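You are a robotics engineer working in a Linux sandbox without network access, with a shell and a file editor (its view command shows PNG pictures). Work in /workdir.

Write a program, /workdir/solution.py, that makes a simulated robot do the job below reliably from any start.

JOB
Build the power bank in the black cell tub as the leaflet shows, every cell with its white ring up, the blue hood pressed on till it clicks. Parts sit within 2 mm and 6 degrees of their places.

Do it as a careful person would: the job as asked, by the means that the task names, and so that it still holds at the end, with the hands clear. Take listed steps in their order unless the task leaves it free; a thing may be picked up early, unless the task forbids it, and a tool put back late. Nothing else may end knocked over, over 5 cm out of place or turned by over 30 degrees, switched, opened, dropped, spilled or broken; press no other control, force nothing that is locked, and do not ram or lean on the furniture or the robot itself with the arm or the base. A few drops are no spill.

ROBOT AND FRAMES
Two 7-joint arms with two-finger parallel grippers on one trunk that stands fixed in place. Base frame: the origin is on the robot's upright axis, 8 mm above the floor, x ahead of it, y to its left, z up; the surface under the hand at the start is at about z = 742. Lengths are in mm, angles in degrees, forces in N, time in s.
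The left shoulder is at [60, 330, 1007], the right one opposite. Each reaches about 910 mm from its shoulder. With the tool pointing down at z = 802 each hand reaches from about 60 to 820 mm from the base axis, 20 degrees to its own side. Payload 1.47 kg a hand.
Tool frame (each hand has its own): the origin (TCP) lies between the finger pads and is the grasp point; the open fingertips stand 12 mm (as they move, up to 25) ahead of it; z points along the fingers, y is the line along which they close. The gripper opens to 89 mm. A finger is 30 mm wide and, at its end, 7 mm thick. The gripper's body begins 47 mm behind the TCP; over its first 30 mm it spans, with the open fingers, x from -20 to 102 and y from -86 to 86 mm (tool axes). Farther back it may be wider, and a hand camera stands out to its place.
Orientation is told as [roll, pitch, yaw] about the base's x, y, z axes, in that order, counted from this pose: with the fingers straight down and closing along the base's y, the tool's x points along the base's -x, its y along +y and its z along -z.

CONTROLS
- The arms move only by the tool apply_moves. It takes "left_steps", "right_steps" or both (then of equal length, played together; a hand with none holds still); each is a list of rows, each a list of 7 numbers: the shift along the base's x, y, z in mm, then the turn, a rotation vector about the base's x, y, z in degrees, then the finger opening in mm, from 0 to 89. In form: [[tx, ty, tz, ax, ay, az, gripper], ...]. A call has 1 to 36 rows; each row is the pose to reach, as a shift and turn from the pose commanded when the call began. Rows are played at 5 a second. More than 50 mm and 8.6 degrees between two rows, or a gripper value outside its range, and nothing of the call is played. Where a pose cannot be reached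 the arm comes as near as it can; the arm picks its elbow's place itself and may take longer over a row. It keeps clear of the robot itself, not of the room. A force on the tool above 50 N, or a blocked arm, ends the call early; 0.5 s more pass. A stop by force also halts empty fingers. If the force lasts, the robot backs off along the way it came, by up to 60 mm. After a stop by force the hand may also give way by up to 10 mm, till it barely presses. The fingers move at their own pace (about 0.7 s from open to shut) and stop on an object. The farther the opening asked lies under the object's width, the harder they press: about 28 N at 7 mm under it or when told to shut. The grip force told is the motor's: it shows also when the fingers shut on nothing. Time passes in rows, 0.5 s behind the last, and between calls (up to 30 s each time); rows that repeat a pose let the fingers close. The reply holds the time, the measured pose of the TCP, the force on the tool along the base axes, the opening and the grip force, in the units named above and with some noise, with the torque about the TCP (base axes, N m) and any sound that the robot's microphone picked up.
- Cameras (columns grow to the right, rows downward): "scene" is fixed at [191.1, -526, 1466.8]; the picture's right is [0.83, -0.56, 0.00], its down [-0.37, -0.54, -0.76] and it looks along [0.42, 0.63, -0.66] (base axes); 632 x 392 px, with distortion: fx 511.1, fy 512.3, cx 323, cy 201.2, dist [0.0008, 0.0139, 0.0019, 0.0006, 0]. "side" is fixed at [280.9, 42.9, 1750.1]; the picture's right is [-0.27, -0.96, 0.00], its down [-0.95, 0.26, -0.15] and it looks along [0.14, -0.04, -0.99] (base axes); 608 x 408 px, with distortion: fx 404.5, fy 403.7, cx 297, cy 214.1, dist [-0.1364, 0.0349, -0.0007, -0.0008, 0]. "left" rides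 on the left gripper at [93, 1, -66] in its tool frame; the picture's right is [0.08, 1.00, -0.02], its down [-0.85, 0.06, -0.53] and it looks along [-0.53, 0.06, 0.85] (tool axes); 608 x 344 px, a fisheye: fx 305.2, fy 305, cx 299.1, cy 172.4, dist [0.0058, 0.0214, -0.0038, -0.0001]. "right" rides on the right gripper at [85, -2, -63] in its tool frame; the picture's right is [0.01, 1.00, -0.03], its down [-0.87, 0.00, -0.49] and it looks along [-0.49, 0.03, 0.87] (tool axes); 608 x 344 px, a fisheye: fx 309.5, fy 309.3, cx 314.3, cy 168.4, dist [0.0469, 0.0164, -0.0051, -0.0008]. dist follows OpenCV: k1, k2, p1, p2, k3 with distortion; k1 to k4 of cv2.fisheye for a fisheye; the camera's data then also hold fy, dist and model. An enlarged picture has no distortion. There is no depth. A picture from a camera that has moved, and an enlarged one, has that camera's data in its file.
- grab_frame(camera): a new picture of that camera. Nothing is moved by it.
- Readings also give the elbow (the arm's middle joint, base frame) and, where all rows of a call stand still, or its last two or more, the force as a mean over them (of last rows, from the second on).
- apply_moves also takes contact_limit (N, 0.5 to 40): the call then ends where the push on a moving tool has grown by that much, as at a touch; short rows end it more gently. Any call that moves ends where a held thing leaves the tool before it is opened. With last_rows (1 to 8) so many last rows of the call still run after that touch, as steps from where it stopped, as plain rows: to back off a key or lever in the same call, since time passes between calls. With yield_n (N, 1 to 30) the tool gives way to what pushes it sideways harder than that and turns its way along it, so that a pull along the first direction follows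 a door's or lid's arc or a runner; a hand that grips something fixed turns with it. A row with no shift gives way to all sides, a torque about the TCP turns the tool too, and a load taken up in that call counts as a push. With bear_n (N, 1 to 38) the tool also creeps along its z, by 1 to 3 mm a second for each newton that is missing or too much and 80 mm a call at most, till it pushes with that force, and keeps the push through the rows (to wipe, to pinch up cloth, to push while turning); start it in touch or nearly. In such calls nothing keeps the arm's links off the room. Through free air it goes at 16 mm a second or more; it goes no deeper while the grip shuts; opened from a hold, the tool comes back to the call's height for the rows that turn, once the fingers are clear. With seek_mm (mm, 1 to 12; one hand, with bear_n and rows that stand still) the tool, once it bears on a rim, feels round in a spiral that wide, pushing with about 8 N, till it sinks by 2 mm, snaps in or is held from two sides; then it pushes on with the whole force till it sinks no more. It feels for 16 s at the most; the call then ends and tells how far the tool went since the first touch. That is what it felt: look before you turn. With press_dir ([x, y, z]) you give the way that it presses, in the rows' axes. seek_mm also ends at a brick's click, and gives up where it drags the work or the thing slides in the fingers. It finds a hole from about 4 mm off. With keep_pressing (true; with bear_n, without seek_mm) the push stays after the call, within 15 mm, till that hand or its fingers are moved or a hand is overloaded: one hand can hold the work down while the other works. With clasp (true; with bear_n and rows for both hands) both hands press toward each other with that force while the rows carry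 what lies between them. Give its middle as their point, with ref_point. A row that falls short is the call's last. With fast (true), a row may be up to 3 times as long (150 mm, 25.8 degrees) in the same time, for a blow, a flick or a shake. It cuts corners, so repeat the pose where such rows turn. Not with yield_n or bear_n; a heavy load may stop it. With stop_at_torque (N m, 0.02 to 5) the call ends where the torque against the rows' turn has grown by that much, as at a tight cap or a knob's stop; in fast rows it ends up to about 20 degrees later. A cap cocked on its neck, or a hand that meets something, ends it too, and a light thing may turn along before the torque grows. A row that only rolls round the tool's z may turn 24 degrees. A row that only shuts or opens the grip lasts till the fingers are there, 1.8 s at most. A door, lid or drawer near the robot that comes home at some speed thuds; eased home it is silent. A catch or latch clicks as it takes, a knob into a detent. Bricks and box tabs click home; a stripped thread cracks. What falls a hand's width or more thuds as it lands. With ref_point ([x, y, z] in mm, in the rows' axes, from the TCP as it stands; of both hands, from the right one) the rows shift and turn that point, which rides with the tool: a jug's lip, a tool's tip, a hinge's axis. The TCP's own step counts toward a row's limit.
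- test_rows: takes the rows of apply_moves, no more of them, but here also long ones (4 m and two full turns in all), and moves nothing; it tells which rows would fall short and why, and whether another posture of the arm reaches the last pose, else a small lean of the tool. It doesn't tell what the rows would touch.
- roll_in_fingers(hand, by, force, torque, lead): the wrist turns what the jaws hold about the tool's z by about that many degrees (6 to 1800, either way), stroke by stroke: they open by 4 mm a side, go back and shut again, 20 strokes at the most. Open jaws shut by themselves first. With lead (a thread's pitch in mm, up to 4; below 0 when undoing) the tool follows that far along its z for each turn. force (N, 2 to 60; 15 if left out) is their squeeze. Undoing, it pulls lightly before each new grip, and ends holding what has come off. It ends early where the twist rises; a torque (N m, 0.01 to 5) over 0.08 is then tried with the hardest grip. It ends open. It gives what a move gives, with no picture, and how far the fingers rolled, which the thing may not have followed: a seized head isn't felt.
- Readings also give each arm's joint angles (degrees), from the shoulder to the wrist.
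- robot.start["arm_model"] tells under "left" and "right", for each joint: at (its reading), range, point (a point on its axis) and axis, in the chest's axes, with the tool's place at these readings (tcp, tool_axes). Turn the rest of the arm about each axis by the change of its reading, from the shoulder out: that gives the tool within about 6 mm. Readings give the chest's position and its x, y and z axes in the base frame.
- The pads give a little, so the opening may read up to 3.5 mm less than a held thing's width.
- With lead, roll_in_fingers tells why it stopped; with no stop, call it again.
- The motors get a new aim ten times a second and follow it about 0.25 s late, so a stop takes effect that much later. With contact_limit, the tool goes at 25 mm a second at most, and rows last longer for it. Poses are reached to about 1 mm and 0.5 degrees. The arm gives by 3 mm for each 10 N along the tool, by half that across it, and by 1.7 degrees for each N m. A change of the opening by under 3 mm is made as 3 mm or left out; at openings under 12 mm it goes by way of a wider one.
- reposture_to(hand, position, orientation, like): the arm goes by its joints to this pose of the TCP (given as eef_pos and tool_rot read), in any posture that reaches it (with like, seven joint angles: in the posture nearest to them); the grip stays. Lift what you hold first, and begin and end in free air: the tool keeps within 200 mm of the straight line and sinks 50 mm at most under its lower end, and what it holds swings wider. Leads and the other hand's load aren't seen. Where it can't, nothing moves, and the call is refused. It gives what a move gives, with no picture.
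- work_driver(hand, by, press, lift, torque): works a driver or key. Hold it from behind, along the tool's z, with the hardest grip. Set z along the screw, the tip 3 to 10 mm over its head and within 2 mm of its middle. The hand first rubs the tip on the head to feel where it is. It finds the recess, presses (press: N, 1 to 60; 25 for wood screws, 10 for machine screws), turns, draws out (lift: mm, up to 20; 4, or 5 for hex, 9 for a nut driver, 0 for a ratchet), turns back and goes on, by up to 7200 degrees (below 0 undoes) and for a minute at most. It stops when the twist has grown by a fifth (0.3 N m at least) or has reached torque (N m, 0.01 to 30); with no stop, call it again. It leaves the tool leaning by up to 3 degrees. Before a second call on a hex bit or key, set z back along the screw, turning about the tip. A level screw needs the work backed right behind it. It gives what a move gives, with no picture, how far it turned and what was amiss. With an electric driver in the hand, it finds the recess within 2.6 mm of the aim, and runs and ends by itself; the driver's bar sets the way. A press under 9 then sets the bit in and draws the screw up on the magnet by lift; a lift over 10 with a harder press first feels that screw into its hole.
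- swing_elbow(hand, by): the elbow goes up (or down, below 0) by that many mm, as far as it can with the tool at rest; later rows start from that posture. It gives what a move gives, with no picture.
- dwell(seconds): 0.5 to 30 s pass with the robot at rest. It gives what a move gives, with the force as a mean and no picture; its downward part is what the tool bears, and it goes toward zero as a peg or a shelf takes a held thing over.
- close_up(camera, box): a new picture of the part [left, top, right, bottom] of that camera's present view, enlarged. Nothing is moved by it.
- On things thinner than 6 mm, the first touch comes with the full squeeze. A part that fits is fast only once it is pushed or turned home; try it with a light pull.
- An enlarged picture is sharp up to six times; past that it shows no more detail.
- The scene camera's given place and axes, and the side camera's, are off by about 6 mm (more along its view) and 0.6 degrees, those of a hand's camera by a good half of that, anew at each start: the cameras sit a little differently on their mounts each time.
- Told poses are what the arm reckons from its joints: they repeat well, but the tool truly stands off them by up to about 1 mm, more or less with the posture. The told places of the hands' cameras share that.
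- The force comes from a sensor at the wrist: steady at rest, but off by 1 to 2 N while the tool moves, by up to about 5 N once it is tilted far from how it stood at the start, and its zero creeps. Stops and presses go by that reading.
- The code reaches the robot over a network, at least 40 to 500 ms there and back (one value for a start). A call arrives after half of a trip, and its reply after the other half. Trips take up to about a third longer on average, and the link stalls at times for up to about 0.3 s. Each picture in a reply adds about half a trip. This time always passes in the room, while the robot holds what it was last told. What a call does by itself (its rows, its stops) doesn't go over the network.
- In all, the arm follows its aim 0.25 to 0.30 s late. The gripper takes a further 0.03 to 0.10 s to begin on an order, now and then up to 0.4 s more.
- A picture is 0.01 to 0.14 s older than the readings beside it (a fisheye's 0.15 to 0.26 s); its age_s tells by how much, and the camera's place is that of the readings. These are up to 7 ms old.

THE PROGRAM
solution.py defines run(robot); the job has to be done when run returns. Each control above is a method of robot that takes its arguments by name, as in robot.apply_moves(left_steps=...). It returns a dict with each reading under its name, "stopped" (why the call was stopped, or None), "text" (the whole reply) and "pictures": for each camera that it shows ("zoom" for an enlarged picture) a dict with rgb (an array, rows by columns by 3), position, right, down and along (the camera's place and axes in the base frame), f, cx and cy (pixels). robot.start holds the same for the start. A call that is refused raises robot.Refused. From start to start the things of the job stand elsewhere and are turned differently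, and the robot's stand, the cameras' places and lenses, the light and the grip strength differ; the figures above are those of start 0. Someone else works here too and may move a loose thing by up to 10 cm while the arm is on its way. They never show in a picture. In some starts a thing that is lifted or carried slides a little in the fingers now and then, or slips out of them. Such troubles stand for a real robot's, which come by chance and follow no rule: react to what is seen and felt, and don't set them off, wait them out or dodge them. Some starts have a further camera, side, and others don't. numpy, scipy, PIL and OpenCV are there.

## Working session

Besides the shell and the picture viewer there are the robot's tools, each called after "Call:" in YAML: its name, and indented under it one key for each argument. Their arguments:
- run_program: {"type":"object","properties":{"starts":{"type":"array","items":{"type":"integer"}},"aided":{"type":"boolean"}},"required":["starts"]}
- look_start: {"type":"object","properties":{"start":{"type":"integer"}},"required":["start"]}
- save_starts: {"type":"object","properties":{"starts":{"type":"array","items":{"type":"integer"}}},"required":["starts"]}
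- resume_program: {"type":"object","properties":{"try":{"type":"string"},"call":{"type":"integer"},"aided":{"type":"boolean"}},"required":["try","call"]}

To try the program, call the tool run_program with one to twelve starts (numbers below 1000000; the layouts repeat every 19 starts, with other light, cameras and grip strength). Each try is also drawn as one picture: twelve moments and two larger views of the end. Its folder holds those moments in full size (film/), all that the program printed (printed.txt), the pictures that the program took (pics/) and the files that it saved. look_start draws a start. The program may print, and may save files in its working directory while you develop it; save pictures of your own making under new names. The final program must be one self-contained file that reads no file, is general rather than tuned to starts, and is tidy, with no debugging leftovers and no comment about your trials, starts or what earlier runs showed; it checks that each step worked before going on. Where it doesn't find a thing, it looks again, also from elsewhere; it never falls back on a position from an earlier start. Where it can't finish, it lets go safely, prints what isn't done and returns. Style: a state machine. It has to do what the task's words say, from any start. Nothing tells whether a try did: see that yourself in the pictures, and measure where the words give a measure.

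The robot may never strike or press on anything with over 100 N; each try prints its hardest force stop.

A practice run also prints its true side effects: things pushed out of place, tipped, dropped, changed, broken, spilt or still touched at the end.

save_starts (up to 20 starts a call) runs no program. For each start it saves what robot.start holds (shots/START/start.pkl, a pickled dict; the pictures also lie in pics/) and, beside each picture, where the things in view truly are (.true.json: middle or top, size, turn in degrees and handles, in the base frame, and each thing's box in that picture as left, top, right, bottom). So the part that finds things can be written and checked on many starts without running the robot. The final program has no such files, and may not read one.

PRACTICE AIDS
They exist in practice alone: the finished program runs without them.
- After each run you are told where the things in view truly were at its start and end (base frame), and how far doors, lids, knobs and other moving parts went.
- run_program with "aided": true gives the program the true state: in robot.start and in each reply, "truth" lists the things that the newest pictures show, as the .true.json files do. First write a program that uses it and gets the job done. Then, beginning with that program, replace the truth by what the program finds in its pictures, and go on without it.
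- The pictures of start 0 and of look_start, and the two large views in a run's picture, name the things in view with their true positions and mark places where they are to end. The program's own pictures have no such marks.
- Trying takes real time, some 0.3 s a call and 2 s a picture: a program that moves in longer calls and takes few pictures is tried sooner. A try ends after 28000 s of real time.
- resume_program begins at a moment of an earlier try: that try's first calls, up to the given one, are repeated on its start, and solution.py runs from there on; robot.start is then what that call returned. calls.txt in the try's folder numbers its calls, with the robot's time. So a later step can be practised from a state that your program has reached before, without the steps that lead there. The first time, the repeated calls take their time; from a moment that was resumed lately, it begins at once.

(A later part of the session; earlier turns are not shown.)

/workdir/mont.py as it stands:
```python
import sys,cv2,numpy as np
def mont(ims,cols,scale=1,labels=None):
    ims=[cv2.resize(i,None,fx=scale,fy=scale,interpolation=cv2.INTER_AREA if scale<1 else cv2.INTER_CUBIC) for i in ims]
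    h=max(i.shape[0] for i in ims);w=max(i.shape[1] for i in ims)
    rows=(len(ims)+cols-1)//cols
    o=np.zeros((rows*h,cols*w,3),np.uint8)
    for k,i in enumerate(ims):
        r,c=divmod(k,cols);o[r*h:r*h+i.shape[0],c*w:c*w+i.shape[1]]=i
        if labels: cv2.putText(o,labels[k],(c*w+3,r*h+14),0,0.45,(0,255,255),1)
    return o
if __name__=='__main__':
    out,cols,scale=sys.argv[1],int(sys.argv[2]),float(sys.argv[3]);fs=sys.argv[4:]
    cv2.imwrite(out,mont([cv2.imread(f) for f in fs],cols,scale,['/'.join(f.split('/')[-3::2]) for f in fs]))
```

```bash
cd /workdir && cat src/50_*
```

```text
# ---------------------------------------------------------------- what is where

TOLD_TABLE = 742.0
LEAFLET_LEAN, LEAFLET_WIDTH, LEAFLET_LENGTH = 34.0, 450.0, 350.0
SPIN = {"cell": 12, "button": 12, "frame": 2, "gauge": 2, "tub": 2, "board": 1, "hood": 1}
HUES = {"cell": "green", "button": "orange", "frame": "bright", "gauge": "striped", "tub": "dark", "board": "green",
        "hood": "blue"}
UPRIGHT, ON_FRONT, ON_BACK, ON_HEAD = (turn(X * a) for a in (0, 90, -90, 180))
ON_RIGHT, ON_LEFT = turn(Y * 90), turn(Y * -90)
FACES = {"cell": [UPRIGHT, ON_RIGHT], "button": [UPRIGHT, ON_RIGHT, ON_HEAD], "tub": [UPRIGHT], "frame": [UPRIGHT],
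         "board": [UPRIGHT], "gauge": [UPRIGHT, ON_FRONT, ON_HEAD],
         "hood": [UPRIGHT, ON_FRONT, ON_BACK, ON_RIGHT, ON_LEFT, ON_HEAD]}
LEVEL, ASKEW = (4, 4, 3, 0.1, 0.1, 5), (4, 4, 3, 15, 15, 8)
STAND_HEIGHT = {"cell": 3, "frame": 6, "board": 12, "gauge": 12, "button": 12}
FAIR_FIT, GOOD_FIT, SURE_FIT = 0.45, 0.6, {"gauge": 0.87, "button": 0.85, "hood": 0.7}


def rack_grid(tops):
    """Fits the rack's three by two sockets to the cells: its middle, its step as x + iy, and which cells are in sockets."""
    points = tops[:, 0] + 1j * tops[:, 1]
    grid = np.array([x + 1j * y for x in (-1, 0, 1) for y in (-0.5, 0.5)])
    trials = [np.abs(points[:, None] - a - (grid - socket) * (b - a))
              for a, b in itertools.permutations(points, 2) if abs(abs(b - a) - RACK_PITCH) < 10 for socket in grid[:4]]
    if not trials:
        return 0j, 0j, np.zeros(len(tops), bool)
    gaps = min(trials, key=lambda gaps: np.minimum(gaps.min(1), 4).sum())
    socketed = gaps.min(1) < 4
    terms = np.c_[np.ones(len(tops)), grid[gaps.argmin(1)]]
    return (*np.linalg.lstsq(terms[socketed], points[socketed], rcond=None)[0], socketed)


def best_fit(fits):
    return max([NO_FIT, *fits], key=lambda fit: fit.score * fit.seen / (fit.seen + 20))


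def locate(view, shape, place, radius, spread=LEVEL):
    """The shape's pose in one view, given that it lies within that radius of the place."""
    guesses = [pose(place[:3, 3], turn(Z * yaw) @ place[:3, :3]) for yaw in (0, -4, 4)]
    return best_fit(fit_pose([view], shape, guess, spread) for guess in [place, *search(view, shape, guesses, radius, 2)])


def or_askew(views, shape, fit):
    """That fit, or a clearly better one in which the shape leans."""
    if fit.pose is None or fit.score > 0.9:
        return fit
    leaning = fit_pose(views, shape, fit.pose, ASKEW, (4.0, 3.0, 2.0, 1.0, 0.5))
    return leaning if leaning.score > fit.score + 0.1 else fit


def from_two_sides(views, shape, places):
    """One pose from those that fit the single views, which leave its distance open."""
    points = [apply(place, shape.middle) for place in places]
    across = [1.0005 * np.eye(3) - np.outer(*[unit(point - view.eye)] * 2) for view, point in zip(views, points)]
    meeting = np.linalg.solve(sum(across), sum(a @ point for a, point in zip(across, points)))
    if max(length(a @ (meeting - point)) for a, point in zip(across, points)) > 2.5:
        return NO_FIT
    return or_askew(views, shape, fit_pose(views, shape, shifted(places[0], meeting - points[0]), LEVEL))


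def levelled(shape, place, within=2.0):
    """The pose, set square on a face if it is that near to it."""
    axis = max([*place[:3, :3].T, *-place[:3, :3].T], key=lambda axis: axis[2])
    if angle_between(axis, Z) > within:
        return place
    axes = turn(swing(axis, Z)) @ place[:3, :3]
    return pose(apply(place, shape.middle) - axes @ shape.middle, axes)


class Thing:
    def __init__(self, kind, shape, place=None):
        self.kind, self.shape, self.pose = kind, shape, place
        self.hues, self.held, self.examined = [HUES[kind]], False, kind != "hood"

    @property
    def middle(self):
        return apply(self.pose, self.shape.middle)

    @property
    def top(self):
        return apply(self.pose, Z * self.shape.height)

    @property
    def corners(self):
        return apply(self.pose, self.shape.corners)


class Bench:
    """The arms, and all that they have found out about the table and the things on it."""

    def __init__(self, robot):
        self.arms = [Arm(robot, name) for name in HANDS]
        self.table, self.scale = TOLD_TABLE, 1.0
        self.things, self.stands, self.leaflet, self.outline = [], {}, [], []
        self.working, self.ready = None, []

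    @property
    def high(self):
        return self.table + 200

    def shape(self, kind):
        return Shape(DRAWINGS[kind], self.scale)

    def others(self, *but):
        return [thing for thing in self.things if thing.pose is not None and not thing.held and thing not in but]

    def blinds(self, *but):
        return [blind for thing in self.others(*but) for blind in thing.shape.blinds(thing.pose)]

    def obstacles(self, *but):
        top = box([-500, -2000, self.table - 100], [2000, 2000, self.table])
        things = [b for thing in self.others(*but) for b in thing.shape.boxes(thing.pose)]
        return np.array([top, *self.leaflet, *itertools.chain(*self.stands.values()), *things])

    def park(self, arm):
        arm.travel(arm.facing([230, 590 * arm.side, self.table + 250], 60), self.high, settle=0)

    def use(self, arm):
        """Clears the work area for that arm."""
        if self.working is not arm:
            self.park(next(other for other in self.arms if other is not arm))
            self.working = arm
        return arm

    def vantages(self, arms):
        """Takes the arms to one high viewpoint after another."""
        for x, y in ((400, 80), (500, 140), (320, 10), (390, 220)):
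            for arm in sorted(arms, key=lambda arm: arm is not self.working):
                axes = turn(Z * arm.side * y / 10) @ turn(Y * 12) @ DOWN
                try:
                    self.use(arm).travel(pose([x, y * arm.side, self.table + 320], axes), self.high)
                except Blocked:
                    continue
                yield arm

    def find_rack(self):
        """The rough places of the cells' tops."""
        level = self.table + RACK_FLOOR + CELL_LENGTH * self.scale
        for arm in self.vantages(self.arms):
            for point in Plan(arm.look(), level - 25).patches("green", 130, 3, arm.tool[:3, 3]):
                view = arm.close_up(point, 260)
                tops = white_rings(view, view.on_level(view.project(point), level)[0])[:6]
                if rack_grid(tops)[2].sum() >= 4:
                    return tops
        raise Stuck("the cells weren't found")

    def calibrate(self, arm, marks):
        """Finds how the hand's camera truly sits from things seen in many poses, and corrects their places."""
        self.use(arm)
        tops, sightings = np.array([mark.top for mark in marks]), []
        middle = tops.mean(0)
        size = max(2 * length(mark.top - middle) + mark.shape.size + 25 for mark in marks)
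        inward = unit((arm.shoulder - middle) * [1, 1, 0])
        for roll, above, aside, lean in ((60, 190, 0, 0), (60, 100, 0, 0), (60, 110, 45, 0), (100, 130, 0, 20),
                                         (100, 130, 0, -20), (150, 100, 0, 0), (240, 100, 0, 0), (240, 110, -45, 0),
                                         (240, 190, 0, 0)):
            wish = arm.facing(middle, roll) @ pose(axes=turn(Y * lean)) @ pose([0, aside, -above])
            wish[2, 3] += max(0, self.table + 45 - middle[2])
            targets = [shifted(wish, inward * by) for by in (0, 35, 70, 105)]
            target = next((target for target in targets if arm.strain(target) < 2), None)
            if target is None:
                continue
            arm.travel(target, self.table + 150 if sightings else self.high)
            view = arm.close_up(middle, size)
            for index, mark in enumerate(marks):
                fit = locate(view, mark.shape, mark.pose, 16, (9, 9, 9, 0.1, 0.1, 5))
                if fit.score > 0.7:
                    sightings.append((view, index, view.project(apply(fit.pose, Z * mark.shape.height))))

        def mount(x):
            return arm.told_mount @ pose(x[:3], turn(x[3:6]))

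        def misses(x):
            camera, gaps = mount(x), [x[:3] / 40, x[3:6] / 2.5]
            for view, index, pixel in sightings:
                view.camera = view.tool @ camera
                gaps.append((view.project(x[6:].reshape(-1, 3)[index]) - pixel) / view.pixels_per_mm(middle))
            return np.concatenate(gaps)

        solution = least_squares(misses, np.r_[np.zeros(6), tops.ravel()], loss="soft_l1", f_scale=0.3)
        solution = least_squares(misses, solution.x, loss="cauchy", f_scale=0.5)
        agreeing = np.linalg.norm(solution.fun[6:].reshape(-1, 2), axis=1) < 0.8
        if agreeing.sum() < max(4.6 * len(marks), 0.75 * len(sightings)):
            return False
        arm.mount = mount(solution.x)
        for mark, top in zip(marks, solution.x[6:].reshape(-1, 3)):
            mark.pose = shifted(mark.pose, top - mark.top)
        return True

    def feel_height(self, arm, mark, point):
        """Touches a point on a thing's top, which settles the camera's place along the fingers; gives the correction."""
        along = heading(mark.pose[:3, 0])
        touch = min((pose(point + Z * tip_reach(0), turn(Z * (along + yaw)) @ DOWN) for yaw in range(0, 360, 90)),
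                    key=lambda p: arm.strain(p) + length(turn_vector(p @ inverse(arm.tool))) / 200)
        if np.isinf(arm.strain(touch)):
            return 0.0
        arm.opening, felt = 0.0, 0.0
        arm.travel(shifted(touch, 25 * Z), self.table + 140)
        fit = fit_pose([arm.close_up(point, mark.shape.size + 15)], mark.shape, mark.pose, LEVEL)
        if fit.score > 0.5 and not arm.line(shifted(touch, 5 * Z), stride=5, settle=2, contact_limit=5):
            if arm.line(shifted(touch, -4 * Z), stride=0.6, contact_limit=3):
                arm.pause()
                felt = float(np.clip(arm.tool[2, 3] - touch[2, 3], -2.5, 2.5))
        arm.line(shifted(touch, 50 * Z))
        arm.opening = OPEN
        arm.mount = shifted(arm.mount, -felt * Z)
        return felt

    def measure_rack(self, tops):
        """The cells' pitch gives the size of the kit, and their tops the height of the table."""
        middle, step, socketed = rack_grid(tops)
        self.scale = abs(step) / RACK_PITCH
        self.table = tops[socketed, 2].mean() - CELL_LENGTH * self.scale - RACK_FLOOR
        rack = pose([middle.real, middle.imag, self.table], turn(Z * np.angle(step, deg=True)))
        pitch, half = abs(step), 13.5 * self.scale
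        self.stands["rack"] = [box([-pitch - 29, -pitch / 2 - 25, 0], [pitch + 29, pitch / 2 + 25, 4], rack)] + [
            box([x - half, y - half, 0], [x + half, y + half, 20], rack)
            for x in (-pitch, 0, pitch) for y in (-pitch / 2, pitch / 2)]
        shape = self.shape("cell")
        self.things = [Thing("cell", shape, pose(top - Z * CELL_LENGTH * self.scale)) for top in tops]

    def find_leaflet(self):
        """Notes the leaflet as an obstacle."""
        for arm in self.vantages(self.arms):
            foot = Plan(arm.look(), self.table).leaflet_foot()
            if foot is not None:
                axes = turn(Z * (heading(foot[1] - foot[0]) - 90)) @ turn(Y * LEAFLET_LEAN)
                half = LEAFLET_WIDTH - min(length(foot[1] - foot[0]), LEAFLET_WIDTH) / 2
                self.leaflet = [box([0, -half, -100], [250, half, LEAFLET_LENGTH], pose([*np.mean(foot, 0), self.table], axes))]
                self.outline += list(foot)
                return

    def sightings(self, thing, view, point, radius, level):
        """How the thing, resting near that level on any of its faces, fits the picture round the point."""
        fits = []
        for face in FACES[thing.kind]:
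            on_end = abs(face[2, 2]) > 0.5 and len(thing.hues) == 1
            yaws = range(0, 360 if not on_end else 360 // SPIN[thing.kind] if SPIN[thing.kind] <= 2 else 1, 5)
            height = apply(thing.shape.resting(0, 0, level, face), thing.shape.middle)[2]
            x, y, _ = view.on_level(view.project(point), height)[0]
            for guess in search(view, thing.shape, [thing.shape.resting(x, y, level, turn(Z * a) @ face) for a in yaws], radius):
                fits.append(fit_pose([view], thing.shape, guess, (4, 4, 5, 0.1, 0.1, 6)))
        return [fit for fit in fits if fit.pose is not None]

    def spot(self, thing, arm, wide, near, thorough):
        """Tries the likeliest patches of a wide picture; gives the thing's pose, or None."""
        others = [other for other in self.others(thing) if not thorough or set(other.hues) & set(thing.hues)]
        plan = Plan(wide, self.table + min(thing.shape.height / 2 + 8, 30), [other.corners for other in others], self.leaflet)
        radius = 9 + thing.shape.size / 4
        patches = [plan.patches(hue, min(thing.shape.size * 0.8, 75), 4, near) for hue in thing.hues]
        for point in (point for rank in itertools.zip_longest(*patches) for point in rank if point is not None):
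            view = arm.close_up(point, thing.shape.size + 2 * radius).behind(self.blinds(thing))
            for level in (STAND_HEIGHT.get(thing.kind, 0), 30, 65)[:3 if thorough else 1]:
                fit = best_fit(self.sightings(thing, view, point, radius, self.table + level))
                fit = or_askew([view], thing.shape, fit) if fit.score > 0.3 else fit
                if fit.score > SURE_FIT.get(thing.kind, GOOD_FIT) and fit.seen > 60:
                    return fit.pose
        return None

    def find(self, things, arms, near):
        """Looks for the things from above, from one viewpoint after another, till all are found."""
        for thing in things:
            thing.pose = None
        for count, arm in enumerate(self.vantages(arms)):
            wide = arm.look()
            for thing in (thing for thing in things if thing.pose is None):
                thing.pose = self.spot(thing, arm, wide, near, count >= 2)
                near = near if thing.pose is None else (near + thing.middle) / 2
            if all(thing.pose is not None for thing in things):
                return
        raise Stuck("not found: " + ", ".join(thing.kind for thing in things if thing.pose is None))

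    def review(self, arms, missing, near):
        """Checks from above that the other things are where they were, and finds the missing one and all that aren't."""
        arm, lost = next(self.vantages(arms)), [missing]
        for thing in self.others(missing):
            view = arm.close_up(thing.middle, thing.shape.size + 30).behind(self.blinds(thing, missing))
            fit = locate(view, thing.shape, thing.pose, 4)
            if fit.score < 0.35 and fit.seen > 30:
                lost.append(thing)
        self.find(lost[::-1], arms, near)
        for thing in lost:
            thing.examined = False

    def examine(self, thing):
        """Looks at a thing from above and from toward one end, which shows on which face it lies; tells if it is there."""
        def drawback(arm, tool):
            stands = [tool @ pose([out, 0, 0]) for out in (-45, 45)]
            cramped = min(box_gaps(arm.boxes(stand, OPEN), self.obstacles()).min() for stand in stands) < 15
            eye = apply(stands[1], arm.mount[:3, 3])
            hidden = any(prism.pierce(apply(inverse(place), eye), apply(inverse(place), [thing.middle]), 8)[0] < 1
                         for prism, place in self.blinds(thing))
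            end_on = abs(tool[:3, 0] @ thing.pose[:3, 2])
            return sum(map(arm.strain, stands)) + 0.3 * (arm is not self.working) + 9 * cramped + 2 * hidden - 4 * end_on

        over = [*thing.middle[:2], max(self.table + 135, thing.middle[2] + 100)]
        arm, tool = min(((arm, pose(over, turn(Z * yaw) @ DOWN) @ pose([0, aside, 0])) for arm in self.ready
                         for yaw in range(0, 360, 30) for aside in (0, -50, 50)), key=lambda way: drawback(*way))
        views, fits = [], []
        self.use(arm).opening = OPEN
        for out in (-45, 45):
            arm.travel(tool @ pose([out, 0, 0]), over[2] if views else self.high)
            views.append(arm.close_up(thing.middle, thing.shape.size + 45).behind(self.blinds(thing)))
        for view, other in (views, views[::-1]):
            seen = self.sightings(thing, view, thing.middle, 20, thing.corners[:, 2].min())
            seen = sorted(seen, key=lambda fit: -fit.score)[:5] + [locate(view, thing.shape, thing.pose, 20, ASKEW)]
            for first in (fit for fit in seen if fit.score > 0.25):
                second = locate(other, thing.shape, first.pose, 20)
                if second.score > 0.2:
                    fits.append(from_two_sides([view, other], thing.shape, [first.pose, second.pose]))
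        fit = best_fit(fits)
        if fit.score > FAIR_FIT:
            thing.pose, thing.examined = levelled(thing.shape, fit.pose), True
        return thing.examined

    def survey(self):
        """Calibrates the hands' cameras and finds everything."""
        rings = [Thing("cell", self.shape("ring"), pose(top)) for top in self.find_rack()]
        near, ready = np.mean([ring.top for ring in rings], 0), []
        for arm in sorted(self.arms, key=lambda arm: length(arm.shoulder - near)):
            if self.calibrate(arm, rings):
                tops = np.array([ring.top for ring in rings])
                self.measure_rack(tops)
                for ring in rings:
                    ring.shape = self.shape("ring")
                ring = min(itertools.compress(rings, rack_grid(tops)[2]), key=lambda ring: abs(length(ring.top - arm.shoulder) - 500))
                self.measure_rack(tops + Z * self.feel_height(arm, ring, ring.top))
                ready.append(arm)
        if not ready:
            raise Blocked("no hand camera could be calibrated")
        self.find_leaflet()
        parts = [Thing(kind, self.shape(kind)) for kind in ("hood", "tub", "frame", "board", "button", "gauge")]
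        self.things += [Thing("cell", self.shape("cell")) for _ in POCKETS[len(rings):]] + parts
        self.find([thing for thing in self.things if thing.pose is None], self.arms, near)
        frame, board, button, gauge = parts[2:]
        for arm in self.arms:
            if arm not in ready and self.calibrate(arm, parts[2:]):
                self.feel_height(arm, frame, apply(frame.pose, Z * FRAME_PLATE * self.scale))
                ready.append(arm)
        self.ready = ready
        posts = (button.middle + gauge.middle) / 2
        rest = pose([*posts[:2], self.table], turn(Z * heading(2 * posts - frame.middle - board.middle)))
        self.stands["rest"] = [box([-150, -58, 0], [30, 58, 3], rest), box([-71, -25, 0], [-35, 25, 11], rest)]
        self.outline += [thing.middle[:2] for thing in self.things]
```

```bash
cd /workdir && cat src/60_*
```

```text
# ---------------------------------------------------------------- choosing hands and grips

# The leaflet's steps. seat: the part's place in the tub. entry: how far above that it starts to go in.
# release: how far above that the fingers let go. guides: the parts of the bank that it has to fit.
Step = namedtuple("Step", "kind seat entry release guides")
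STEPS = [Step("cell", (x, y, 3.0), 27.0, 14.5, ("tub",)) for x, y in POCKETS] + [
    Step("frame", (0, 0, 63.0), 5.0, 0, ("tub", "cell")),
    Step("board", (0, 0, 70.0), 2.2, 0, ("frame",)),
    Step("gauge", (*GAUGE_SEAT, 71.6), 2.7, 0, ("board",)),
    Step("button", (*BUTTON_SEAT, 71.6), 2.7, 0, ("board",)),
    Step("hood", (0, 0, 8.8), 61.2, 0, ("frame", "board", "gauge", "button"))]

# Ways to hold a part, the best first. width: between the fingers. yaw: the closing line's angle to the part's y.
# point: what lies between the fingertips. aside: how far that is off their middle. past: how far they pass it.
Hold = namedtuple("Hold", "width yaw point leans aside past", defaults=((0,), 0, 0))
HOLDS = {
    "cell": [Hold(18.4, 0, (0, 0, 52)), Hold(18.4, 0, (0, 0, 46), (45, 60), 0, -4), Hold(18.4, 0, (0, 0, 34), (90,), 0, 6),
             Hold(18.4, 0, (0, 0, 60), (30, 60, 90), 0, 3), Hold(18.4, 0, (0, 0, 6), (90, 120), 0, 3)],
    "frame": [Hold(64.9, 90, (0, 0, 1.5)), Hold(44.5, 0, (0, 0, 1.5)), Hold(44.5, 0, (22, 0, 2.5)), Hold(64.9, 90, (0, 15, 3))],
    "board": [Hold(5.8, 0, (-7.5, 10, 5.5))],
    "gauge": [Hold(22.0, 90, (0, -3.5, 3.7)), Hold(22.0, 90, (0, 0, 3.7), (90, -90), -11.5, 3.5),
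              Hold(22.0, 90, (0, 0, 3), (180,), -11)],
    "button": [Hold(7.4, 0, (0, 0, 8.7)), Hold(7.4, 0, (5, 0, 8.7)), Hold(11.0, 0, (0, 0, 4), (90,), -11.5, 3.5),
               Hold(11.0, 0, (0, 0, 6), (180,), -11)],
    "hood": [Hold(48.6, 0, (0, 0, 54)), Hold(69.0, 90, (0, 0, 54), (0, 30, 45, 60, -30, -45, -60), 0, 3),
             Hold(69.0, 90, (0, 0, 40), (90, -90)), Hold(48.6, 0, (0, 0, 54), (45, -45, 90, -90), 0, -6),
             Hold(69.0, 90, (0, 0, 20), (135, -135, 180))],
}
SELF_RIGHTING = {"gauge": 26.0, "button": 28.0}  # let go at this lean, they settle on the face below
Grip = namedtuple("Grip", "arm tool width upright rank")
Move = namedtuple("Move", "grip start end final")


def grips(kind, scale, arms):
    for arm, (rank, hold), flip in itertools.product(arms, enumerate(HOLDS[kind]), (0, 180)):
        for lean in hold.leans:
            axes = turn(Z * hold.yaw) @ turn(Y * lean) @ turn(Z * flip) @ DOWN
            tcp = np.array(hold.point) * scale + axes @ [-hold.aside, 0, hold.past - tip_reach(hold.width * scale)]
            yield Grip(arm, pose(tcp, axes), hold.width * scale, lean == 0, rank)


@functools.cache
def spins(kind):
    return [pose(axes=turn(Z * 360 * k / SPIN[kind])) for k in range(SPIN[kind])]


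def turned_like(kind, place, like):
    """A round part's pose, turned about its own axis to be nearest to the other pose."""
    if SPIN[kind] <= 2:
        return place
    return place @ pose(axes=turn(Z * heading(place[:3, :3].T @ like[:3, 0])))


def wide_opening(width):
    return min(width + 11, OPEN)


def narrow_opening(width):
    return max(width + 5, 12.5)


class Bank(Thing):
    """The tub with the parts that are in it so far."""

    def __init__(self, place, scale):
        super().__init__("tub", None, place)
        self.scale, self.parts = scale, []
        self.add("tub", (0, 0, 0))

    def add(self, kind, seat):
        self.parts.append((kind, seat))
        self.hues = list(dict.fromkeys(HUES[kind] for kind, _ in self.parts[::-1] if kind not in ("gauge", "button")))
        self.shape = self.shape_of(HUES)

    def shape_of(self, kinds):
        return Shape([item for kind, seat in self.parts if kind in kinds for item in moved_drawing(DRAWINGS[kind], *seat)],
                     self.scale)

    def blinds_for(self, kinds):
        """What hides those of its parts: the ones that were put on them."""
        order = [kind for kind, _ in self.parts]
        later = set(order[order.index(kinds[0]):]) - set(kinds)
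        return self.shape_of(later).blinds(self.pose) if later else []


class Planner:
    """Finds the easiest way to bring a part to its seat, if need be by setting it down and taking it anew."""
    REGRIP = 4.0

    def __init__(self, bench):
        self.bench, self.random = bench, np.random.default_rng(0)
        self.grips = {kind: list(grips(kind, bench.scale, bench.ready)) for kind in HOLDS}

    @staticmethod
    def effort(grip, place, opening, obstacles):
        tool = place @ grip.tool
        strain = grip.arm.strain(tool) if tool[2, 2] < -0.35 and abs(tool[2, 1]) < 0.6 else np.inf
        if np.isinf(strain):
            return strain
        spare = (box_gaps(grip.arm.boxes(tool, opening), obstacles) - [-0.7, -0.7, 2, 2, 5, 5, 8, 15, 6, 8]).min()
        return np.inf if spare < 0 else strain + 2 / (1 + spare / 3) + abs(grip.arm.posture(tool)[2] - 180) / 900

    def efforts(self, thing, place, opening, obstacles, bias=lambda tool: 0.0, eased=lambda place, grip: place):
        """For each grip: the least effort over the turns that leave the part looking the same, and the part's pose."""
        results = []
        for grip in self.grips[thing.kind]:
            places = [eased(place @ spin, grip) for spin in spins(thing.kind)]
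            efforts = [self.effort(grip, p, opening(grip.width), obstacles) + bias(p @ grip.tool) for p in places]
            results.append((min(efforts) + 0.15 * grip.rank, places[np.argmin(efforts)]))
        return np.array([effort for effort, _ in results]), [place for _, place in results]

    def stops(self, thing):
        """Poses on free spots of the table in which the thing could be set down."""
        bench, spots = self.bench, []
        hull = cv2.convexHull(np.array(bench.outline, np.float32))
        grid = np.array([(x, y) for x in np.arange(240.0, 720, 15) for y in np.arange(-300.0, 300, 15)
                         if cv2.pointPolygonTest(hull, (x, y), True) > -25])
        posts = [box([x - 1, y - 1, bench.table], [x + 1, y + 1, bench.table + 60]) for x, y in grid]
        room = box_gaps(posts, bench.obstacles(thing)[1:])
        for index in np.argsort(np.abs(grid - [480, 0]).sum(1) / 8 - np.minimum(room, 90)):
            if room[index] > thing.shape.size / 2.5 + 6 and all(length(grid[index] - spot) > 70 for spot in spots):
                spots.append(grid[index])
        lying = min(FACES[thing.kind], key=lambda face: 9 * abs(face[2, 2]) - face[2] @ thing.pose[2, :3])
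        faces = [UPRIGHT] if thing.pose[2, 2] > 0.7 else [UPRIGHT, lying]
        return [thing.shape.resting(x, y, bench.table, turn(Z * yaw) @ face) for x, y in spots[:6] for face in faces
                for yaw in range(0, 360 // (SPIN[thing.kind] if face is UPRIGHT else 1), 30)]

    def plan(self, thing, seat, doubt, held_by=None):
        """The next move. With doubt, as after a failed try, near equals of the best way get their turn."""
        options, obstacles = self.grips[thing.kind], self.bench.obstacles(thing)

        def chance(_):
            return doubt * self.random.random()

        def from_the_front(tool):
            return chance(tool) + (0.6 * (1 + tool[:3, 0] @ seat[:3, 1]) if thing.kind == "cell" else 0)

        def eased(place, grip):
            lean = swing((place @ grip.tool)[:3, 2], -Z)
            if thing.kind not in SELF_RIGHTING or length(lean) < 60:
                return place
            axes = turn(unit(lean) * SELF_RIGHTING[thing.kind]) @ place[:3, :3]
            return thing.shape.resting(*apply(place, thing.shape.middle)[:2], self.bench.table, axes)

        taking, starts = self.efforts(thing, thing.pose, wide_opening, obstacles, chance)
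        taking += [0.3 * (grip.arm is not self.bench.working) for grip in options]
        if held_by:
            taking = np.array([0 if grip is held_by else np.inf for grip in options])
        seating, ends = self.efforts(thing, seat, narrow_opening, obstacles, from_the_front)
        seating += [0 if grip.upright else np.inf for grip in options]
        best = (taking + seating).argmin()
        stops = [] if taking[best] + seating[best] < 2 * self.REGRIP else self.stops(thing)
        if stops:
            setting, places = zip(*(self.efforts(thing, stop, narrow_opening, obstacles, eased=eased) for stop in stops))
            retaking = np.array([self.efforts(thing, stop, wide_opening, obstacles)[0] for stop in stops])
            onward = seating
            for _ in range(3):
                by_stop = np.array(setting) + (retaking + onward).min(1, keepdims=True) + self.REGRIP
                onward = np.minimum(seating, by_stop.min(0))
            best = (taking + onward).argmin()
            if taking[best] + onward[best] < taking[best] + seating[best]:
                return Move(options[best], starts[best], places[by_stop[:, best].argmin()][best], False)
        if np.isinf(taking[best] + seating[best]):
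            raise Stuck(f"no hand can bring the {thing.kind} to its seat")
        return Move(options[best], starts[best], ends[best], True)
```

```bash
cd /workdir && cat src/70_*; cat dbg.py ed.py rs.py lg.sh off.py
```

```text
# ---------------------------------------------------------------- the state machine

State = enum.Enum("State", "SURVEY CHOOSE EXAMINE PLAN APPROACH GRASP ALIGN INSERT SET_DOWN CHECK PRESS SEARCH "
                           "RECOVER FINISH GIVE_UP DONE")


class Builder:
    def __init__(self, robot):
        self.bench = Bench(robot)
        self.steps = list(STEPS)
        self.planner = self.bank = self.part = self.missing = self.move = self.hold = self.goal = None
        self.setbacks, self.reason = 0, ""

    @property
    def step(self):
        return self.steps[0]

    @property
    def arm(self):
        return self.bench.working

    @property
    def seat(self):
        return self.bank.pose @ pose(np.array(self.step.seat) * self.bench.scale)

    def run(self):
        state = State.SURVEY
        while state is not State.DONE:
            try:
                state = getattr(self, state.name.lower())()
            except Slipped:
                self.part.held, self.missing = False, self.part
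                self.part.pose = self.arm.tool @ self.hold
                state = self.setback(f"the {self.part.kind} slipped out of the fingers", State.RECOVER)
            except Blocked as trouble:
                state = self.setback(str(trouble), State.RECOVER)
            except Stuck as trouble:
                state, self.reason = State.GIVE_UP, str(trouble)

    def setback(self, reason, state):
        print("Setback:", reason)
        self.setbacks, self.reason = self.setbacks + 1, reason
        return state if self.setbacks < 10 else State.GIVE_UP

    def lose(self, thing):
        self.missing = thing
        return self.setback(f"the {thing.kind} isn't where it was", State.SEARCH)

    # ------------------------------------------------------------ looking

    def clear_above(self, tool, margin=8):
        """The tool pose, raised till the hand and its load keep that far from everything."""
        arm = self.arm
        obstacles = self.bench.obstacles()
        for _ in range(30):
            load = self.part.shape.boxes(tool @ self.hold) if arm.holding else []
            if box_gaps(arm.boxes(tool, arm.opening) + load, obstacles).min() > margin:
                break
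            tool = shifted(tool, 4 * Z)
        return tool

    def go(self, target):
        """Takes the hand to the target: straight if that is near, else over the tops of all things."""
        arm = self.arm
        if length((target - arm.aim)[:2, 3]) < 75 and length(turn_vector(target @ inverse(arm.aim))) < 15:
            height = max(target[2, 3], arm.aim[2, 3])
            arm.line(*(shifted(p, Z * (height - p[2, 3])) for p in (arm.aim, target)), target, stride=25, settle=3)
        else:
            hanging = max(p[2, 3] - apply(p @ self.hold, self.part.shape.corners)[:, 2].min()
                          for p in between(arm.aim, target, 1000)) if arm.holding else 0
            arm.travel(target, self.bench.table + 100 + max(hanging, 35))

    def measure(self, shape, place, tool, blinds, order=(1, 0)):
        """Looks at a shape from two places near the tool pose, which moves with it; gives its fit and the views."""
        relative, views, places = inverse(place) @ tool, [], []
        aside = np.clip(self.arm.mount[0, 3] - 10 - apply(inverse(relative), shape.corners)[:, 0].max(), 25, 55)
        for far in order:
            self.go(self.clear_above(place @ relative @ pose([-aside * far, 0, -14 - 46 * far])))
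            views.append(self.arm.close_up(apply(place, shape.middle), shape.size + 24).behind(blinds))
            fit = locate(views[-1], shape, place, 12)
            if fit.score < 0.3 or fit.seen < 25:
                return NO_FIT, views
            place = fit.pose
            places.append(place)
        return from_two_sides(views, shape, places), views

    def measure_hold(self):
        """Updates how the part sits in the fingers."""
        arm, shape = self.arm, self.part.shape
        arm.load = []
        view = arm.close_up(apply(arm.tool @ self.hold, shape.middle), shape.size + 14)
        fit = fit_pose([view], shape, view.tool @ self.hold, (0.4, 0.5, 0.3, 0.5, 1.0, 1.0), axes=view.tool[:3, :3])
        if fit.score > FAIR_FIT:
            self.hold = inverse(view.tool) @ fit.pose
        arm.load = shape.blinds(self.hold)

    # ------------------------------------------------------------ the states

    def survey(self):
        bench = self.bench
        bench.survey()
        tub = next(thing for thing in bench.things if thing.kind == "tub")
        front = min((tub.pose @ spin for spin in spins("tub")), key=lambda p: p[0, 1])
        self.bank = bench.things[bench.things.index(tub)] = Bank(front, bench.scale)
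        self.planner = Planner(bench)
        return State.CHOOSE

    def choose(self):
        if not self.steps:
            return State.FINISH
        self.setbacks = 0
        loose = [thing for thing in self.bench.things if thing.kind == self.step.kind]
        self.part = min(loose, key=lambda thing: length(thing.middle - self.bank.middle))
        return State.PLAN

    def examine(self):
        return State.PLAN if self.bench.examine(self.part) else self.lose(self.part)

    def plan(self):
        part, seat = self.part, shifted(self.seat, Z * self.step.release)
        if part.held:
            self.move = self.planner.plan(part, seat, 0.5 * self.setbacks, self.move.grip)
            return State.ALIGN if self.move.final else State.SET_DOWN
        if not part.examined:
            return State.EXAMINE
        part.pose = turned_like(part.kind, part.pose, pose(axes=ON_RIGHT) if abs(part.pose[2, 2]) < 0.9 else part.pose)
        self.move = self.planner.plan(part, seat, 0.5 * self.setbacks)
        part.pose = self.move.start
        self.bench.use(self.move.grip.arm)
        return State.APPROACH

    def approach(self):
        part, grip = self.part, self.move.grip
        self.arm.opening = wide_opening(grip.width)
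        fit, _ = self.measure(part.shape, part.pose, part.pose @ grip.tool, self.bench.blinds(part))
        if fit.score < FAIR_FIT or length(apply(fit.pose, part.shape.middle) - part.middle) > 16:
            return self.lose(part)
        part.pose = levelled(part.shape, turned_like(part.kind, fit.pose, part.pose))
        return State.GRASP

    def grasp(self):
        arm, part, grip = self.arm, self.part, self.move.grip
        tool = part.pose @ grip.tool
        self.go(self.clear_above(tool, 3))
        if arm.line(shifted(tool, 4 * Z), shifted(tool, 2 * Z), tool, stride=5, settle=1, contact_limit=4) \
                and arm.tool[2, 3] - tool[2, 3] > 1.5:
            part.examined = False
            return self.setback(f"the fingers met something on their way to the {part.kind}", State.RECOVER)
        self.hold = inverse(arm.tool) @ part.pose
        self.hold[1, 3] = inverse(grip.tool)[1, 3]
        arm.grip(max(grip.width - 8, 0))
        if not -4 < arm.width - grip.width < 2.5:
            part.examined = False
            return self.setback(f"the fingers didn't get the {part.kind}", State.RECOVER)
        arm.holding, arm.load, part.held = grip.width - 4.5, part.shape.blinds(self.hold), True
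        arm.line(shifted(tool, 25 * Z), stride=8)
        return State.ALIGN if self.move.final else State.SET_DOWN

    def align(self):
        bank, step = self.bank, self.step
        spin = min(spins(step.kind), key=lambda spin: length(turn_vector(self.seat @ spin @ inverse(self.move.end))))
        tool = shifted(self.seat @ spin @ inverse(self.hold), Z * step.entry * self.bench.scale)
        guide = bank.shape_of(step.guides)
        fit, _ = self.measure(guide, bank.pose, tool, self.bench.blinds(bank) + bank.blinds_for(step.guides))
        if fit.score < FAIR_FIT:
            return self.lose(bank)
        bank.pose = levelled(guide, fit.pose)
        self.measure_hold()
        self.goal = self.seat @ spin
        return State.INSERT

    def insert(self):
        arm, step, scale = self.arm, self.step, self.bench.scale
        seated, entry = self.goal @ inverse(self.hold), step.entry * scale
        arm.heard = ""
        arm.line(shifted(seated, Z * (arm.aim[2, 3] - seated[2, 3])), stride=5)
        arm.line(shifted(seated, Z * (entry + 2.5)), stride=4, settle=2, contact_limit=4)
        arm.line(shifted(seated, Z * (entry - 3.5)), stride=0.8, settle=1, contact_limit=4)
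        if arm.tool[2, 3] - seated[2, 3] > entry - 1.2:
            arm.play([arm.aim] * 3, bear_n=8, seek_mm=3)
        if arm.tool[2, 3] - seated[2, 3] > 1.0:
            arm.line(shifted(arm.aim, Z * (seated[2, 3] + (step.release or -1.0) - arm.tool[2, 3])), stride=2, settle=1, contact_limit=6)
        self.let_go()
        return State.CHECK

    def let_go(self):
        arm, part = self.arm, self.part
        if arm.force[2] > 2:
            arm.back_off(0.3 * arm.force[2] - 0.3)
        part.pose, part.held = arm.tool @ self.hold, False
        arm.holding, arm.load = False, []
        arm.grip(narrow_opening(self.move.grip.width))
        arm.line(self.clear_above(shifted(arm.aim, 8 * Z)), stride=8)

    def set_down(self):
        arm = self.arm
        self.go(shifted(self.move.end @ inverse(self.hold), 20 * Z))
        self.measure_hold()
        tool = self.move.end @ inverse(self.hold)
        if not arm.line(shifted(tool, 4 * Z), stride=4, settle=2, contact_limit=5):
            arm.line(shifted(tool, -3 * Z), stride=0.8, contact_limit=3)
        self.let_go()
        self.part.examined = False
        return State.PLAN

    def check(self):
        part, bank, step = self.part, self.bank, self.step
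        fit, views = self.measure(part.shape, self.goal, self.goal @ inverse(self.hold), self.bench.blinds(part), (0, 1))
        if fit.score < FAIR_FIT:
            return self.lose(part)
        off = inverse(self.goal) @ fit.pose
        print("RESULT", step.kind, off[:3, 3].round(2), turn_vector(off).round(1), round(fit.score, 2))
        part.pose = fit.pose
        if step.kind == "hood":
            return State.PRESS
        if off[2, 3] > 1.5 or length(off[:2, 3]) > 3.5:
            return self.setback(f"the {part.kind} doesn't sit in its place", State.PLAN)
        self.bench.things.remove(part)
        bank.add(step.kind, step.seat)
        self.steps.pop(0)
        return State.CHOOSE

    def press(self):
        arm, part = self.arm, self.part
        tool = min((pose(part.top + Z * tip_reach(0), self.goal[:3, :3] @ turn(Z * yaw) @ DOWN) for yaw in (90, -90)), key=arm.strain)
        arm.opening = 0.0
        self.go(shifted(tool, 20 * Z))
        free = arm.force
        arm.line(shifted(tool, -3 * Z), stride=2, contact_limit=4)
        for _ in range(16):
            push = arm.force - free
            if "snap" in arm.heard and push[2] > 10 or push[2] > 41:
                break
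            arm.aim = arm.tool
            arm.play([shifted(arm.aim, [0.12 * push[0], 0.12 * push[1], -2.0 if push[2] < 34 else -1.0])] * 2)
        arm.back_off(45)
        self.steps.pop(0)
        return State.CHOOSE

    def search(self):
        missing, self.missing = self.missing, None
        self.bench.review([self.arm] if self.part.held else self.bench.ready, missing, missing.middle)
        return State.PLAN

    def recover(self):
        arm = self.arm
        if length(arm.force) > 8:
            arm.back_off(0.3 * length(arm.force))
        if not arm.holding and self.move:
            arm.grip(wide_opening(self.move.grip.width))
        arm.back_off(max(10, self.bench.table + 160 - arm.aim[2, 3]))
        return State.SURVEY if not self.bank else State.SEARCH if self.missing else State.PLAN

    def finish(self):
        self.bench.park(self.arm)
        print("The power bank is built.")
        return State.DONE

    def give_up(self):
        print("Not done:", ", ".join(step.kind for step in self.steps), "-", self.reason)
        return State.DONE


def run(robot):
    Builder(robot).run()


# ======== development hooks
import pickle, time, builtins, traceback
np.set_printoptions(suppress=True, linewidth=200, precision=2)
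_L = []; _V = []; _B = []
def print(*a):
    _L.append(" ".join(str(x) for x in a)); open('log.txt', 'a').write(_L[-1] + "\n")
def _draw(v, sh, P, label):
    im = (255 * (np.clip(v.rgb[..., ::-1], 0, 255) / 255) ** .8).astype(np.uint8).copy()
    if P is not None:
        e = visible_edges(v, sh, P)
        if len(e.points):
            g, c = match_edges(v, e, 4)
            for p, gg, k in zip(e.pixels, g, c):
                cv2.circle(im, tuple(int(t) for t in np.rint(p * 16)), 22, (0, 255, 0) if k > .2 and abs(gg) < 2 else (0, 0, 255), -1, cv2.LINE_AA, 4)
    cv2.putText(im, label, (4, 22), 0, .7, (0, 255, 255), 2)
    return im
def _keep(tag, v, sh, guess, f):
    n = len(_V); _V.append(0)
    cv2.imwrite('v%03d.jpg' % n, _draw(v, sh, f.pose, '%d %s %.2f %d' % (n, tag, f.score, f.seen)))
    pic = dict(v.picture); pic['rgb'] = cv2.imencode('.png', pic['rgb'])[1]
    pickle.dump((tag, pic, v.camera, getattr(v, 'tool', None), [(p.__dict__, w) for p, w in v.blinds], {**sh.__dict__, 'prisms': [p.__dict__ for p in sh.prisms]}, guess, f.pose), open('v%03d.pkl' % n, 'wb'))
    d = None if f.pose is None or guess is None else (f.pose[:3, 3] - guess[:3, 3], turn_vector(f.pose @ inverse(guess)))
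    print('   v%d' % n, tag, '%.2f' % f.score, f.seen, *(d or ()))
import sys as _sys
_loc, _fit, _rec, _play = locate, fit_pose, Bench.sightings, Arm.play
def locate(view, shape, place, *a, **k):
    f = _loc(view, shape, place, *a, **k)
    who = _sys._getframe(1).f_code.co_name
    if who == 'measure' or who == 'review' and f.score < .5: _keep('loc' if who == 'measure' else 'rev', view, shape, place, f)
    return f
def fit_pose(views, shape, guess, *a, **k):
    f = _fit(views, shape, guess, *a, **k); who = _sys._getframe(1).f_code.co_name
    if who in ('measure_hold', 'feel_height'): _keep(who[-4:], views[0], shape, guess, f)
    return f
_two, _best = from_two_sides, best_fit
def from_two_sides(views, shape, places):
    f = _two(views, shape, places)
    if _sys._getframe(1).f_code.co_name == 'measure':
        print('   joint %.2f' % f.score, *(() if f.pose is None else (f.pose[:3, 3], 'axis', f.pose[:3, 2], 'yaw %.2f' % heading(f.pose[:3, 0]))))
    return f
def best_fit(fits):
    f = _best(fits); fr = _sys._getframe(1)
    if fr.f_code.co_name == 'examine':
        for v in fr.f_locals['views']: _keep('exa', v, fr.f_locals['thing'].shape, None, f)
        for g in sorted(fr.f_locals['fits'], key=lambda g: -g.score)[:8:2]:
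            if g.pose is not None: print('    hyp %.2f' % g.score, g.seen, apply(g.pose, fr.f_locals['thing'].shape.middle).round(), g.pose[:3, 2])
    return f
def _rec2(self, thing, view, point, *a, **k):
    f = _rec(self, thing, view, point, *a, **k)
    if _sys._getframe(1).f_code.co_name == 'spot': _keep('rec ' + thing.kind + str(point[:2].round()), view, thing.shape, None, _best(f))
    return f
Bench.sightings = _rec2
def _play2(self, path, **o):
    b = _B[0]; h = self.heard
    try: return _play(self, path, **o)
    finally:
        if b.now in ('insert', 'press', 'grasp', 'set_down') or self.reading['stopped']:
            if b.now in ('insert',): d = inverse(b.goal) @ self.tool @ b.hold; rel = (d[:3, 3], turn_vector(d))
            elif b.now == 'press': rel = (apply(inverse(b.goal), self.tool[:3, 3]) - Z * (tip_reach(0) + b.part.shape.height),)
            else: rel = (self.tool[:3, 3] - path[-1][:3, 3], turn_vector(self.tool @ inverse(path[-1])))
            extra = [l for l in self.reading['text'].splitlines() if not l.startswith(('left', 'right', 'time_s', 'chest'))]
            print('     mv', *rel, 'F', self.force, 'w', self.width, *o.values(), ' '.join(extra).replace('the force on the tool changed by as much as was asked','touch').replace('the commanded pose is now the measured one','')[:200])
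Arm.play = _play2
def _wrap(name):
    f = getattr(Builder, name)
    def g(self):
        self.now = name; a = self.bench.working
        print('%s %s %s t=%.0f cpu=%.0f' % (name.upper(), self.steps[0].kind if self.steps else '', a.name if a else '', a.reading['time_s'] if a else 0, time.process_time()))
        r = f(self)
        if name == 'survey':
            print('  scale %.4f table %.1f' % (self.bench.scale, self.bench.table), [(x.name, (inverse(x.told_mount) @ x.mount)[:3, 3]) for x in self.bench.ready])
        if name == 'plan' and self.move:
            m = self.move; g0, g1 = m.start @ m.grip.tool, m.end @ m.grip.tool
            print('  ', m.grip.arm.name, 'w%.0f' % m.grip.width, 'final', m.final, *[x for g_ in (g0, g1) for x in (g_[:3, 3].round(), 'lean', lean_and_yaw(g_)[0][:2].round(), 'yaw %.0f' % lean_and_yaw(g_)[1], 'strain %.1f' % m.grip.arm.strain(g_))])
        return r
    setattr(Builder, name, g)
for _s in State:
    if _s is not State.DONE: _wrap(_s.name.lower())
def run(robot):
    b = Builder(robot); b.now = ''; _B.append(b)
    try: b.run()
    except Exception: print(traceback.format_exc())
    builtins.print("\n".join([l for l in _L[:-1] if l.startswith('Setback')][-8:] + _L[-1:])[-700:])
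def sub(f,*pairs):
    import glob
    f=glob.glob(f'/workdir/src/{f}*.py')[0] if f[0].isdigit() else '/workdir/'+f
    s=open(f).read()
    for a,b in zip(pairs[::2],pairs[1::2]):
        if isinstance(a,tuple):
            i=s.index(a[0]); j=s.index(a[1],i+1) if a[1] else len(s); s=s[:i]+b+s[j:]
        else:
            assert a in s,(f,a); s=s.replace(a,b)
    open(f,'w').write(s)
import sys,glob,re
for d in sorted(glob.glob(f'/workdir/runs/{sys.argv[1]}_*'),key=lambda d:int(d.split('start')[1])):
    L=open(d+'/log.txt').read().splitlines(); o=[]
    for l in L:
        if l.startswith('RESULT'):
            x=[float(v) for v in re.findall(r'-?\d+\.?\d*',l)]; o.append(l.split()[1][:2]+'%+.1f'%x[2]+('(%.1f)'%(x[0]**2+x[1]**2)**.5 if x[0]**2+x[1]**2>1.5 else ''))
        elif 'Setback' in l: o.append('<'+l[9:].replace('the ','')[:22]+'>')
        elif l.startswith('SET_DOWN'): o.append('down')
        elif ' 8 3 ' in l: o.append('SEEK')
        elif 'snap' in l: o.append('snap')
    print(d.split('_')[-1],*o,'|',L[-1][:90])
#!/bin/sh
# lg.sh run from-pattern lines
awk "/$2/,0" runs/$1/log.txt | awk '/^GRASP/{g=1} /^ALIGN|^SET_DOWN|^Setback/{g=0} !g||/stopped/' | grep -v "loc 0.[6-9]\|loc 1.0\|^CHOOSE\|^PLAN\|^APPR" | sed 's/  */ /g; s/; the commanded pose now lies.*got//' | cut -c1-170 | head -${3:-60}
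import sys,pickle,time,glob,json
for _f in sorted(glob.glob('/workdir/src/*.py')): exec(compile(open(_f).read(),_f,'exec'))
from mont import mont
np.set_printoptions(suppress=True,linewidth=170,precision=2)
def pic(f):
    d=json.load(open(f[:-4]+'.json')); d={k:np.array(v) if isinstance(v,list) else v for k,v in d.items()}; d['rgb']=cv2.imread(f)[...,::-1]; return d
def told(f): p=pic(f); return View(p,Arm.told_camera(p))
def draw(v,sh,P,gam=.8,im=None):
    if im is None: im=(255*(np.clip(v.rgb[...,::-1],0,255)/255)**gam).astype(np.uint8).copy()
    if P is None: return im
    e=visible_edges(v,sh,P)
    if len(e.points)==0: return im
    g,c=match_edges(v,e,4)
    for p,gg,k in zip(e.pixels,g,c): cv2.circle(im,tuple(int(t) for t in np.rint(p*16)),22,(0,255,0) if k>.2 and abs(gg)<2 else (0,0,255),-1,cv2.LINE_AA,4)
    return im
def show(ims,cols=3,sc=.7,labels=None): cv2.imwrite('/tmp/m.png',mont(ims,cols,sc,labels))
def _prism(d): p=Prism.__new__(Prism); p.__dict__.update(d); return p
def load(run,n):
    tag,pic,cam,tool,bl,sh,guess,P=pickle.load(open(f'/workdir/runs/{run}/v{n:03d}.pkl','rb'))
    pic['rgb']=cv2.imdecode(pic['rgb'],1); v=View(pic,cam,[(_prism(p),w) for p,w in bl]); v.tool=tool
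    S=Shape.__new__(Shape); S.__dict__.update(sh); S.prisms=[_prism(p) for p in S.prisms]
    return v,S,guess,P
def pairs(run):
    L=open(f'/workdir/runs/{run}/log.txt').read().splitlines(); out=[]; s=1
    for i,l in enumerate(L):
        w=l.split()
        if w and w[0]=='scale': s=float(w[1])
        if w and w[0].isupper() and 't=' in l: state,kind,arm=w[:3]
        if w and w[0]=='joint' and L[i-1].split()[0][0]=='v' and L[i-2].split()[0][0]=='v': out.append((state,kind,arm,s,int(L[i-2].split()[0][1:]),int(L[i-1].split()[0][1:])))
    return out
```

```bash
cd /workdir && python rs.py 014; ./lg.sh 014_start2 'APPROACH frame' 70
```

```text
start0 ce+0.9(1.3) ce-0.9 ce-0.6 ce-0.2 ce-0.4 ce+0.4 fr+0.5 bo+0.1 ga+0.6 down down down bu-0.2 down down ho+1.5(1.5) snap | The power bank is built.
start2 ce+0.3 ce-1.0 ce+0.2 ce+0.9 ce-0.1 SEEK ce+1.0(2.0) <frame isn't where it w> <frame isn't where it w> | Not done: frame, board, gauge, button, hood - not found: frame
start3 ce-0.6 ce-1.0 ce-1.3 ce+0.1 ce-0.3 ce+0.3 <frame slipped out of f> SEEK <frame isn't where it w> | Not done: frame, board, gauge, button, hood - not found: tub
start4 <cell slipped out of fi> down down ce+0.3 ce-0.0 ce+0.2 ce-0.2 <arm fell short> <arm fell short> <arm fell short> <arm fell short> <arm fell short> <arm fell short> <arm fell short> <arm fell short> <arm fell short> <arm fell short> | Not done: cell, cell, frame, board, gauge, button, hood - the arm fell short
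 v72 loc 0.15 389 [-0.71 1.11 2.68] [ 0. -0. -2.]
Setback: the frame isn't where it was
SEARCH frame left t=402 cpu=20
 v73 rec frame[685. 105.] 0.30 352
 v74 rec frame[460. 154.] 0.42 370
 v75 rec frame[301. -84.] 0.44 390
 v76 rec frame[384. -64.] 0.30 234
 v77 rec frame[ 668. -112.] 0.39 351
 v78 rec frame[ 667. -180.] 0.30 353
 v79 rec frame[456. 153.] 0.43 397
 v80 rec frame[301. -86.] 0.46 385
 v81 rec frame[676. -48.] 0.20 335
 v82 rec frame[676. -48.] 0.29 363
 v83 rec frame[676. -48.] 0.51 329
 v84 rec frame[686. 102.] 0.04 373
 v85 rec frame[686. 102.] 0.04 375
 v86 rec frame[686. 102.] 0.34 314
 v87 rec frame[ 670. -112.] 0.28 363
 v88 rec frame[ 670. -112.] 0.29 362
 v89 rec frame[ 670. -112.] 0.25 364
 v90 rec frame[ 668. -182.] 0.26 332
 v91 rec frame[ 668. -182.] 0.29 331
 v92 rec frame[ 668. -182.] 0.11 325
 v93 rec frame[674. -52.] 0.08 366
 v94 rec frame[674. -52.] 0.29 368
 v95 rec frame[674. -52.] 0.35 185
 v96 rec frame[685. 87.] 0.04 360
 v97 rec frame[685. 87.] 0.04 360
 v98 rec frame[685. 87.] 0.05 360
 v99 rec frame[ 668. -172.] 0.15 375
 v100 rec frame[ 668. -172.] 0.18 375
 v101 rec frame[ 668. -172.] 0.17 375
 v102 rec frame[427. 136.] 0.38 391
 v103 rec frame[427. 136.] 0.36 401
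 v104 rec frame[427. 136.] 0.45 400
 v105 rec frame[685. 135.] 0.13 258
 v106 rec frame[685. 135.] 0.09 260
 v107 rec frame[685. 135.] 0.11 233
 v108 rec frame[ 494. -132.] 0.01 278
 v109 rec frame[ 494. -132.] 0.03 284
 v110 rec frame[ 494. -132.] 0.08 359
 v111 rec frame[ 666. -159.] 0.10 244
 v112 rec frame[ 666. -159.] 0.40 301
 v113 rec frame[ 666. -159.] 0.41 302
 v114 rec frame[ 436. -130.] 0.43 317
 v115 rec frame[ 436. -130.] 0.39 361
 v116 rec frame[ 436. -130.] 0.42 361
 v117 rec frame[684. 100.] 0.06 340
 v118 rec frame[684. 100.] 0.10 300
 v119 rec frame[684. 100.] 0.07 341
 v120 rec frame[ 666. -172.] 0.08 276
 v121 rec frame[ 666. -172.] 0.10 256
 v122 rec frame[ 666. -172.] 0.08 303
 v123 rec frame[457. 150.] 0.37 341
 v124 rec frame[457. 150.] 0.43 315
 v125 rec frame[457. 150.] 0.55 311
 v126 rec frame[ 420. -112.] 0.38 297
 v127 rec frame[ 420. -112.] 0.40 363
 v128 rec frame[ 420. -112.] 0.39 352
 v129 rec frame[ 667. -180.] 0.39 320
 v130 rec frame[ 667. -180.] 0.40 320
 v131 rec frame[ 667. -180.] 0.47 331
 v132 rec frame[685. 111.] 0.25 397
 v133 rec frame[685. 111.] 0.07 352
 v134 rec frame[685. 111.] 0.07 354
 v135 rec frame[432. 140.] 0.36 389
 v136 rec frame[432. 140.] 0.49 451
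 v137 rec frame[432. 140.] 0.25 395
 v138 rec frame[ 576. -130.] 0.04 319
 v139 rec frame[ 576. -130.] 0.05 319
```

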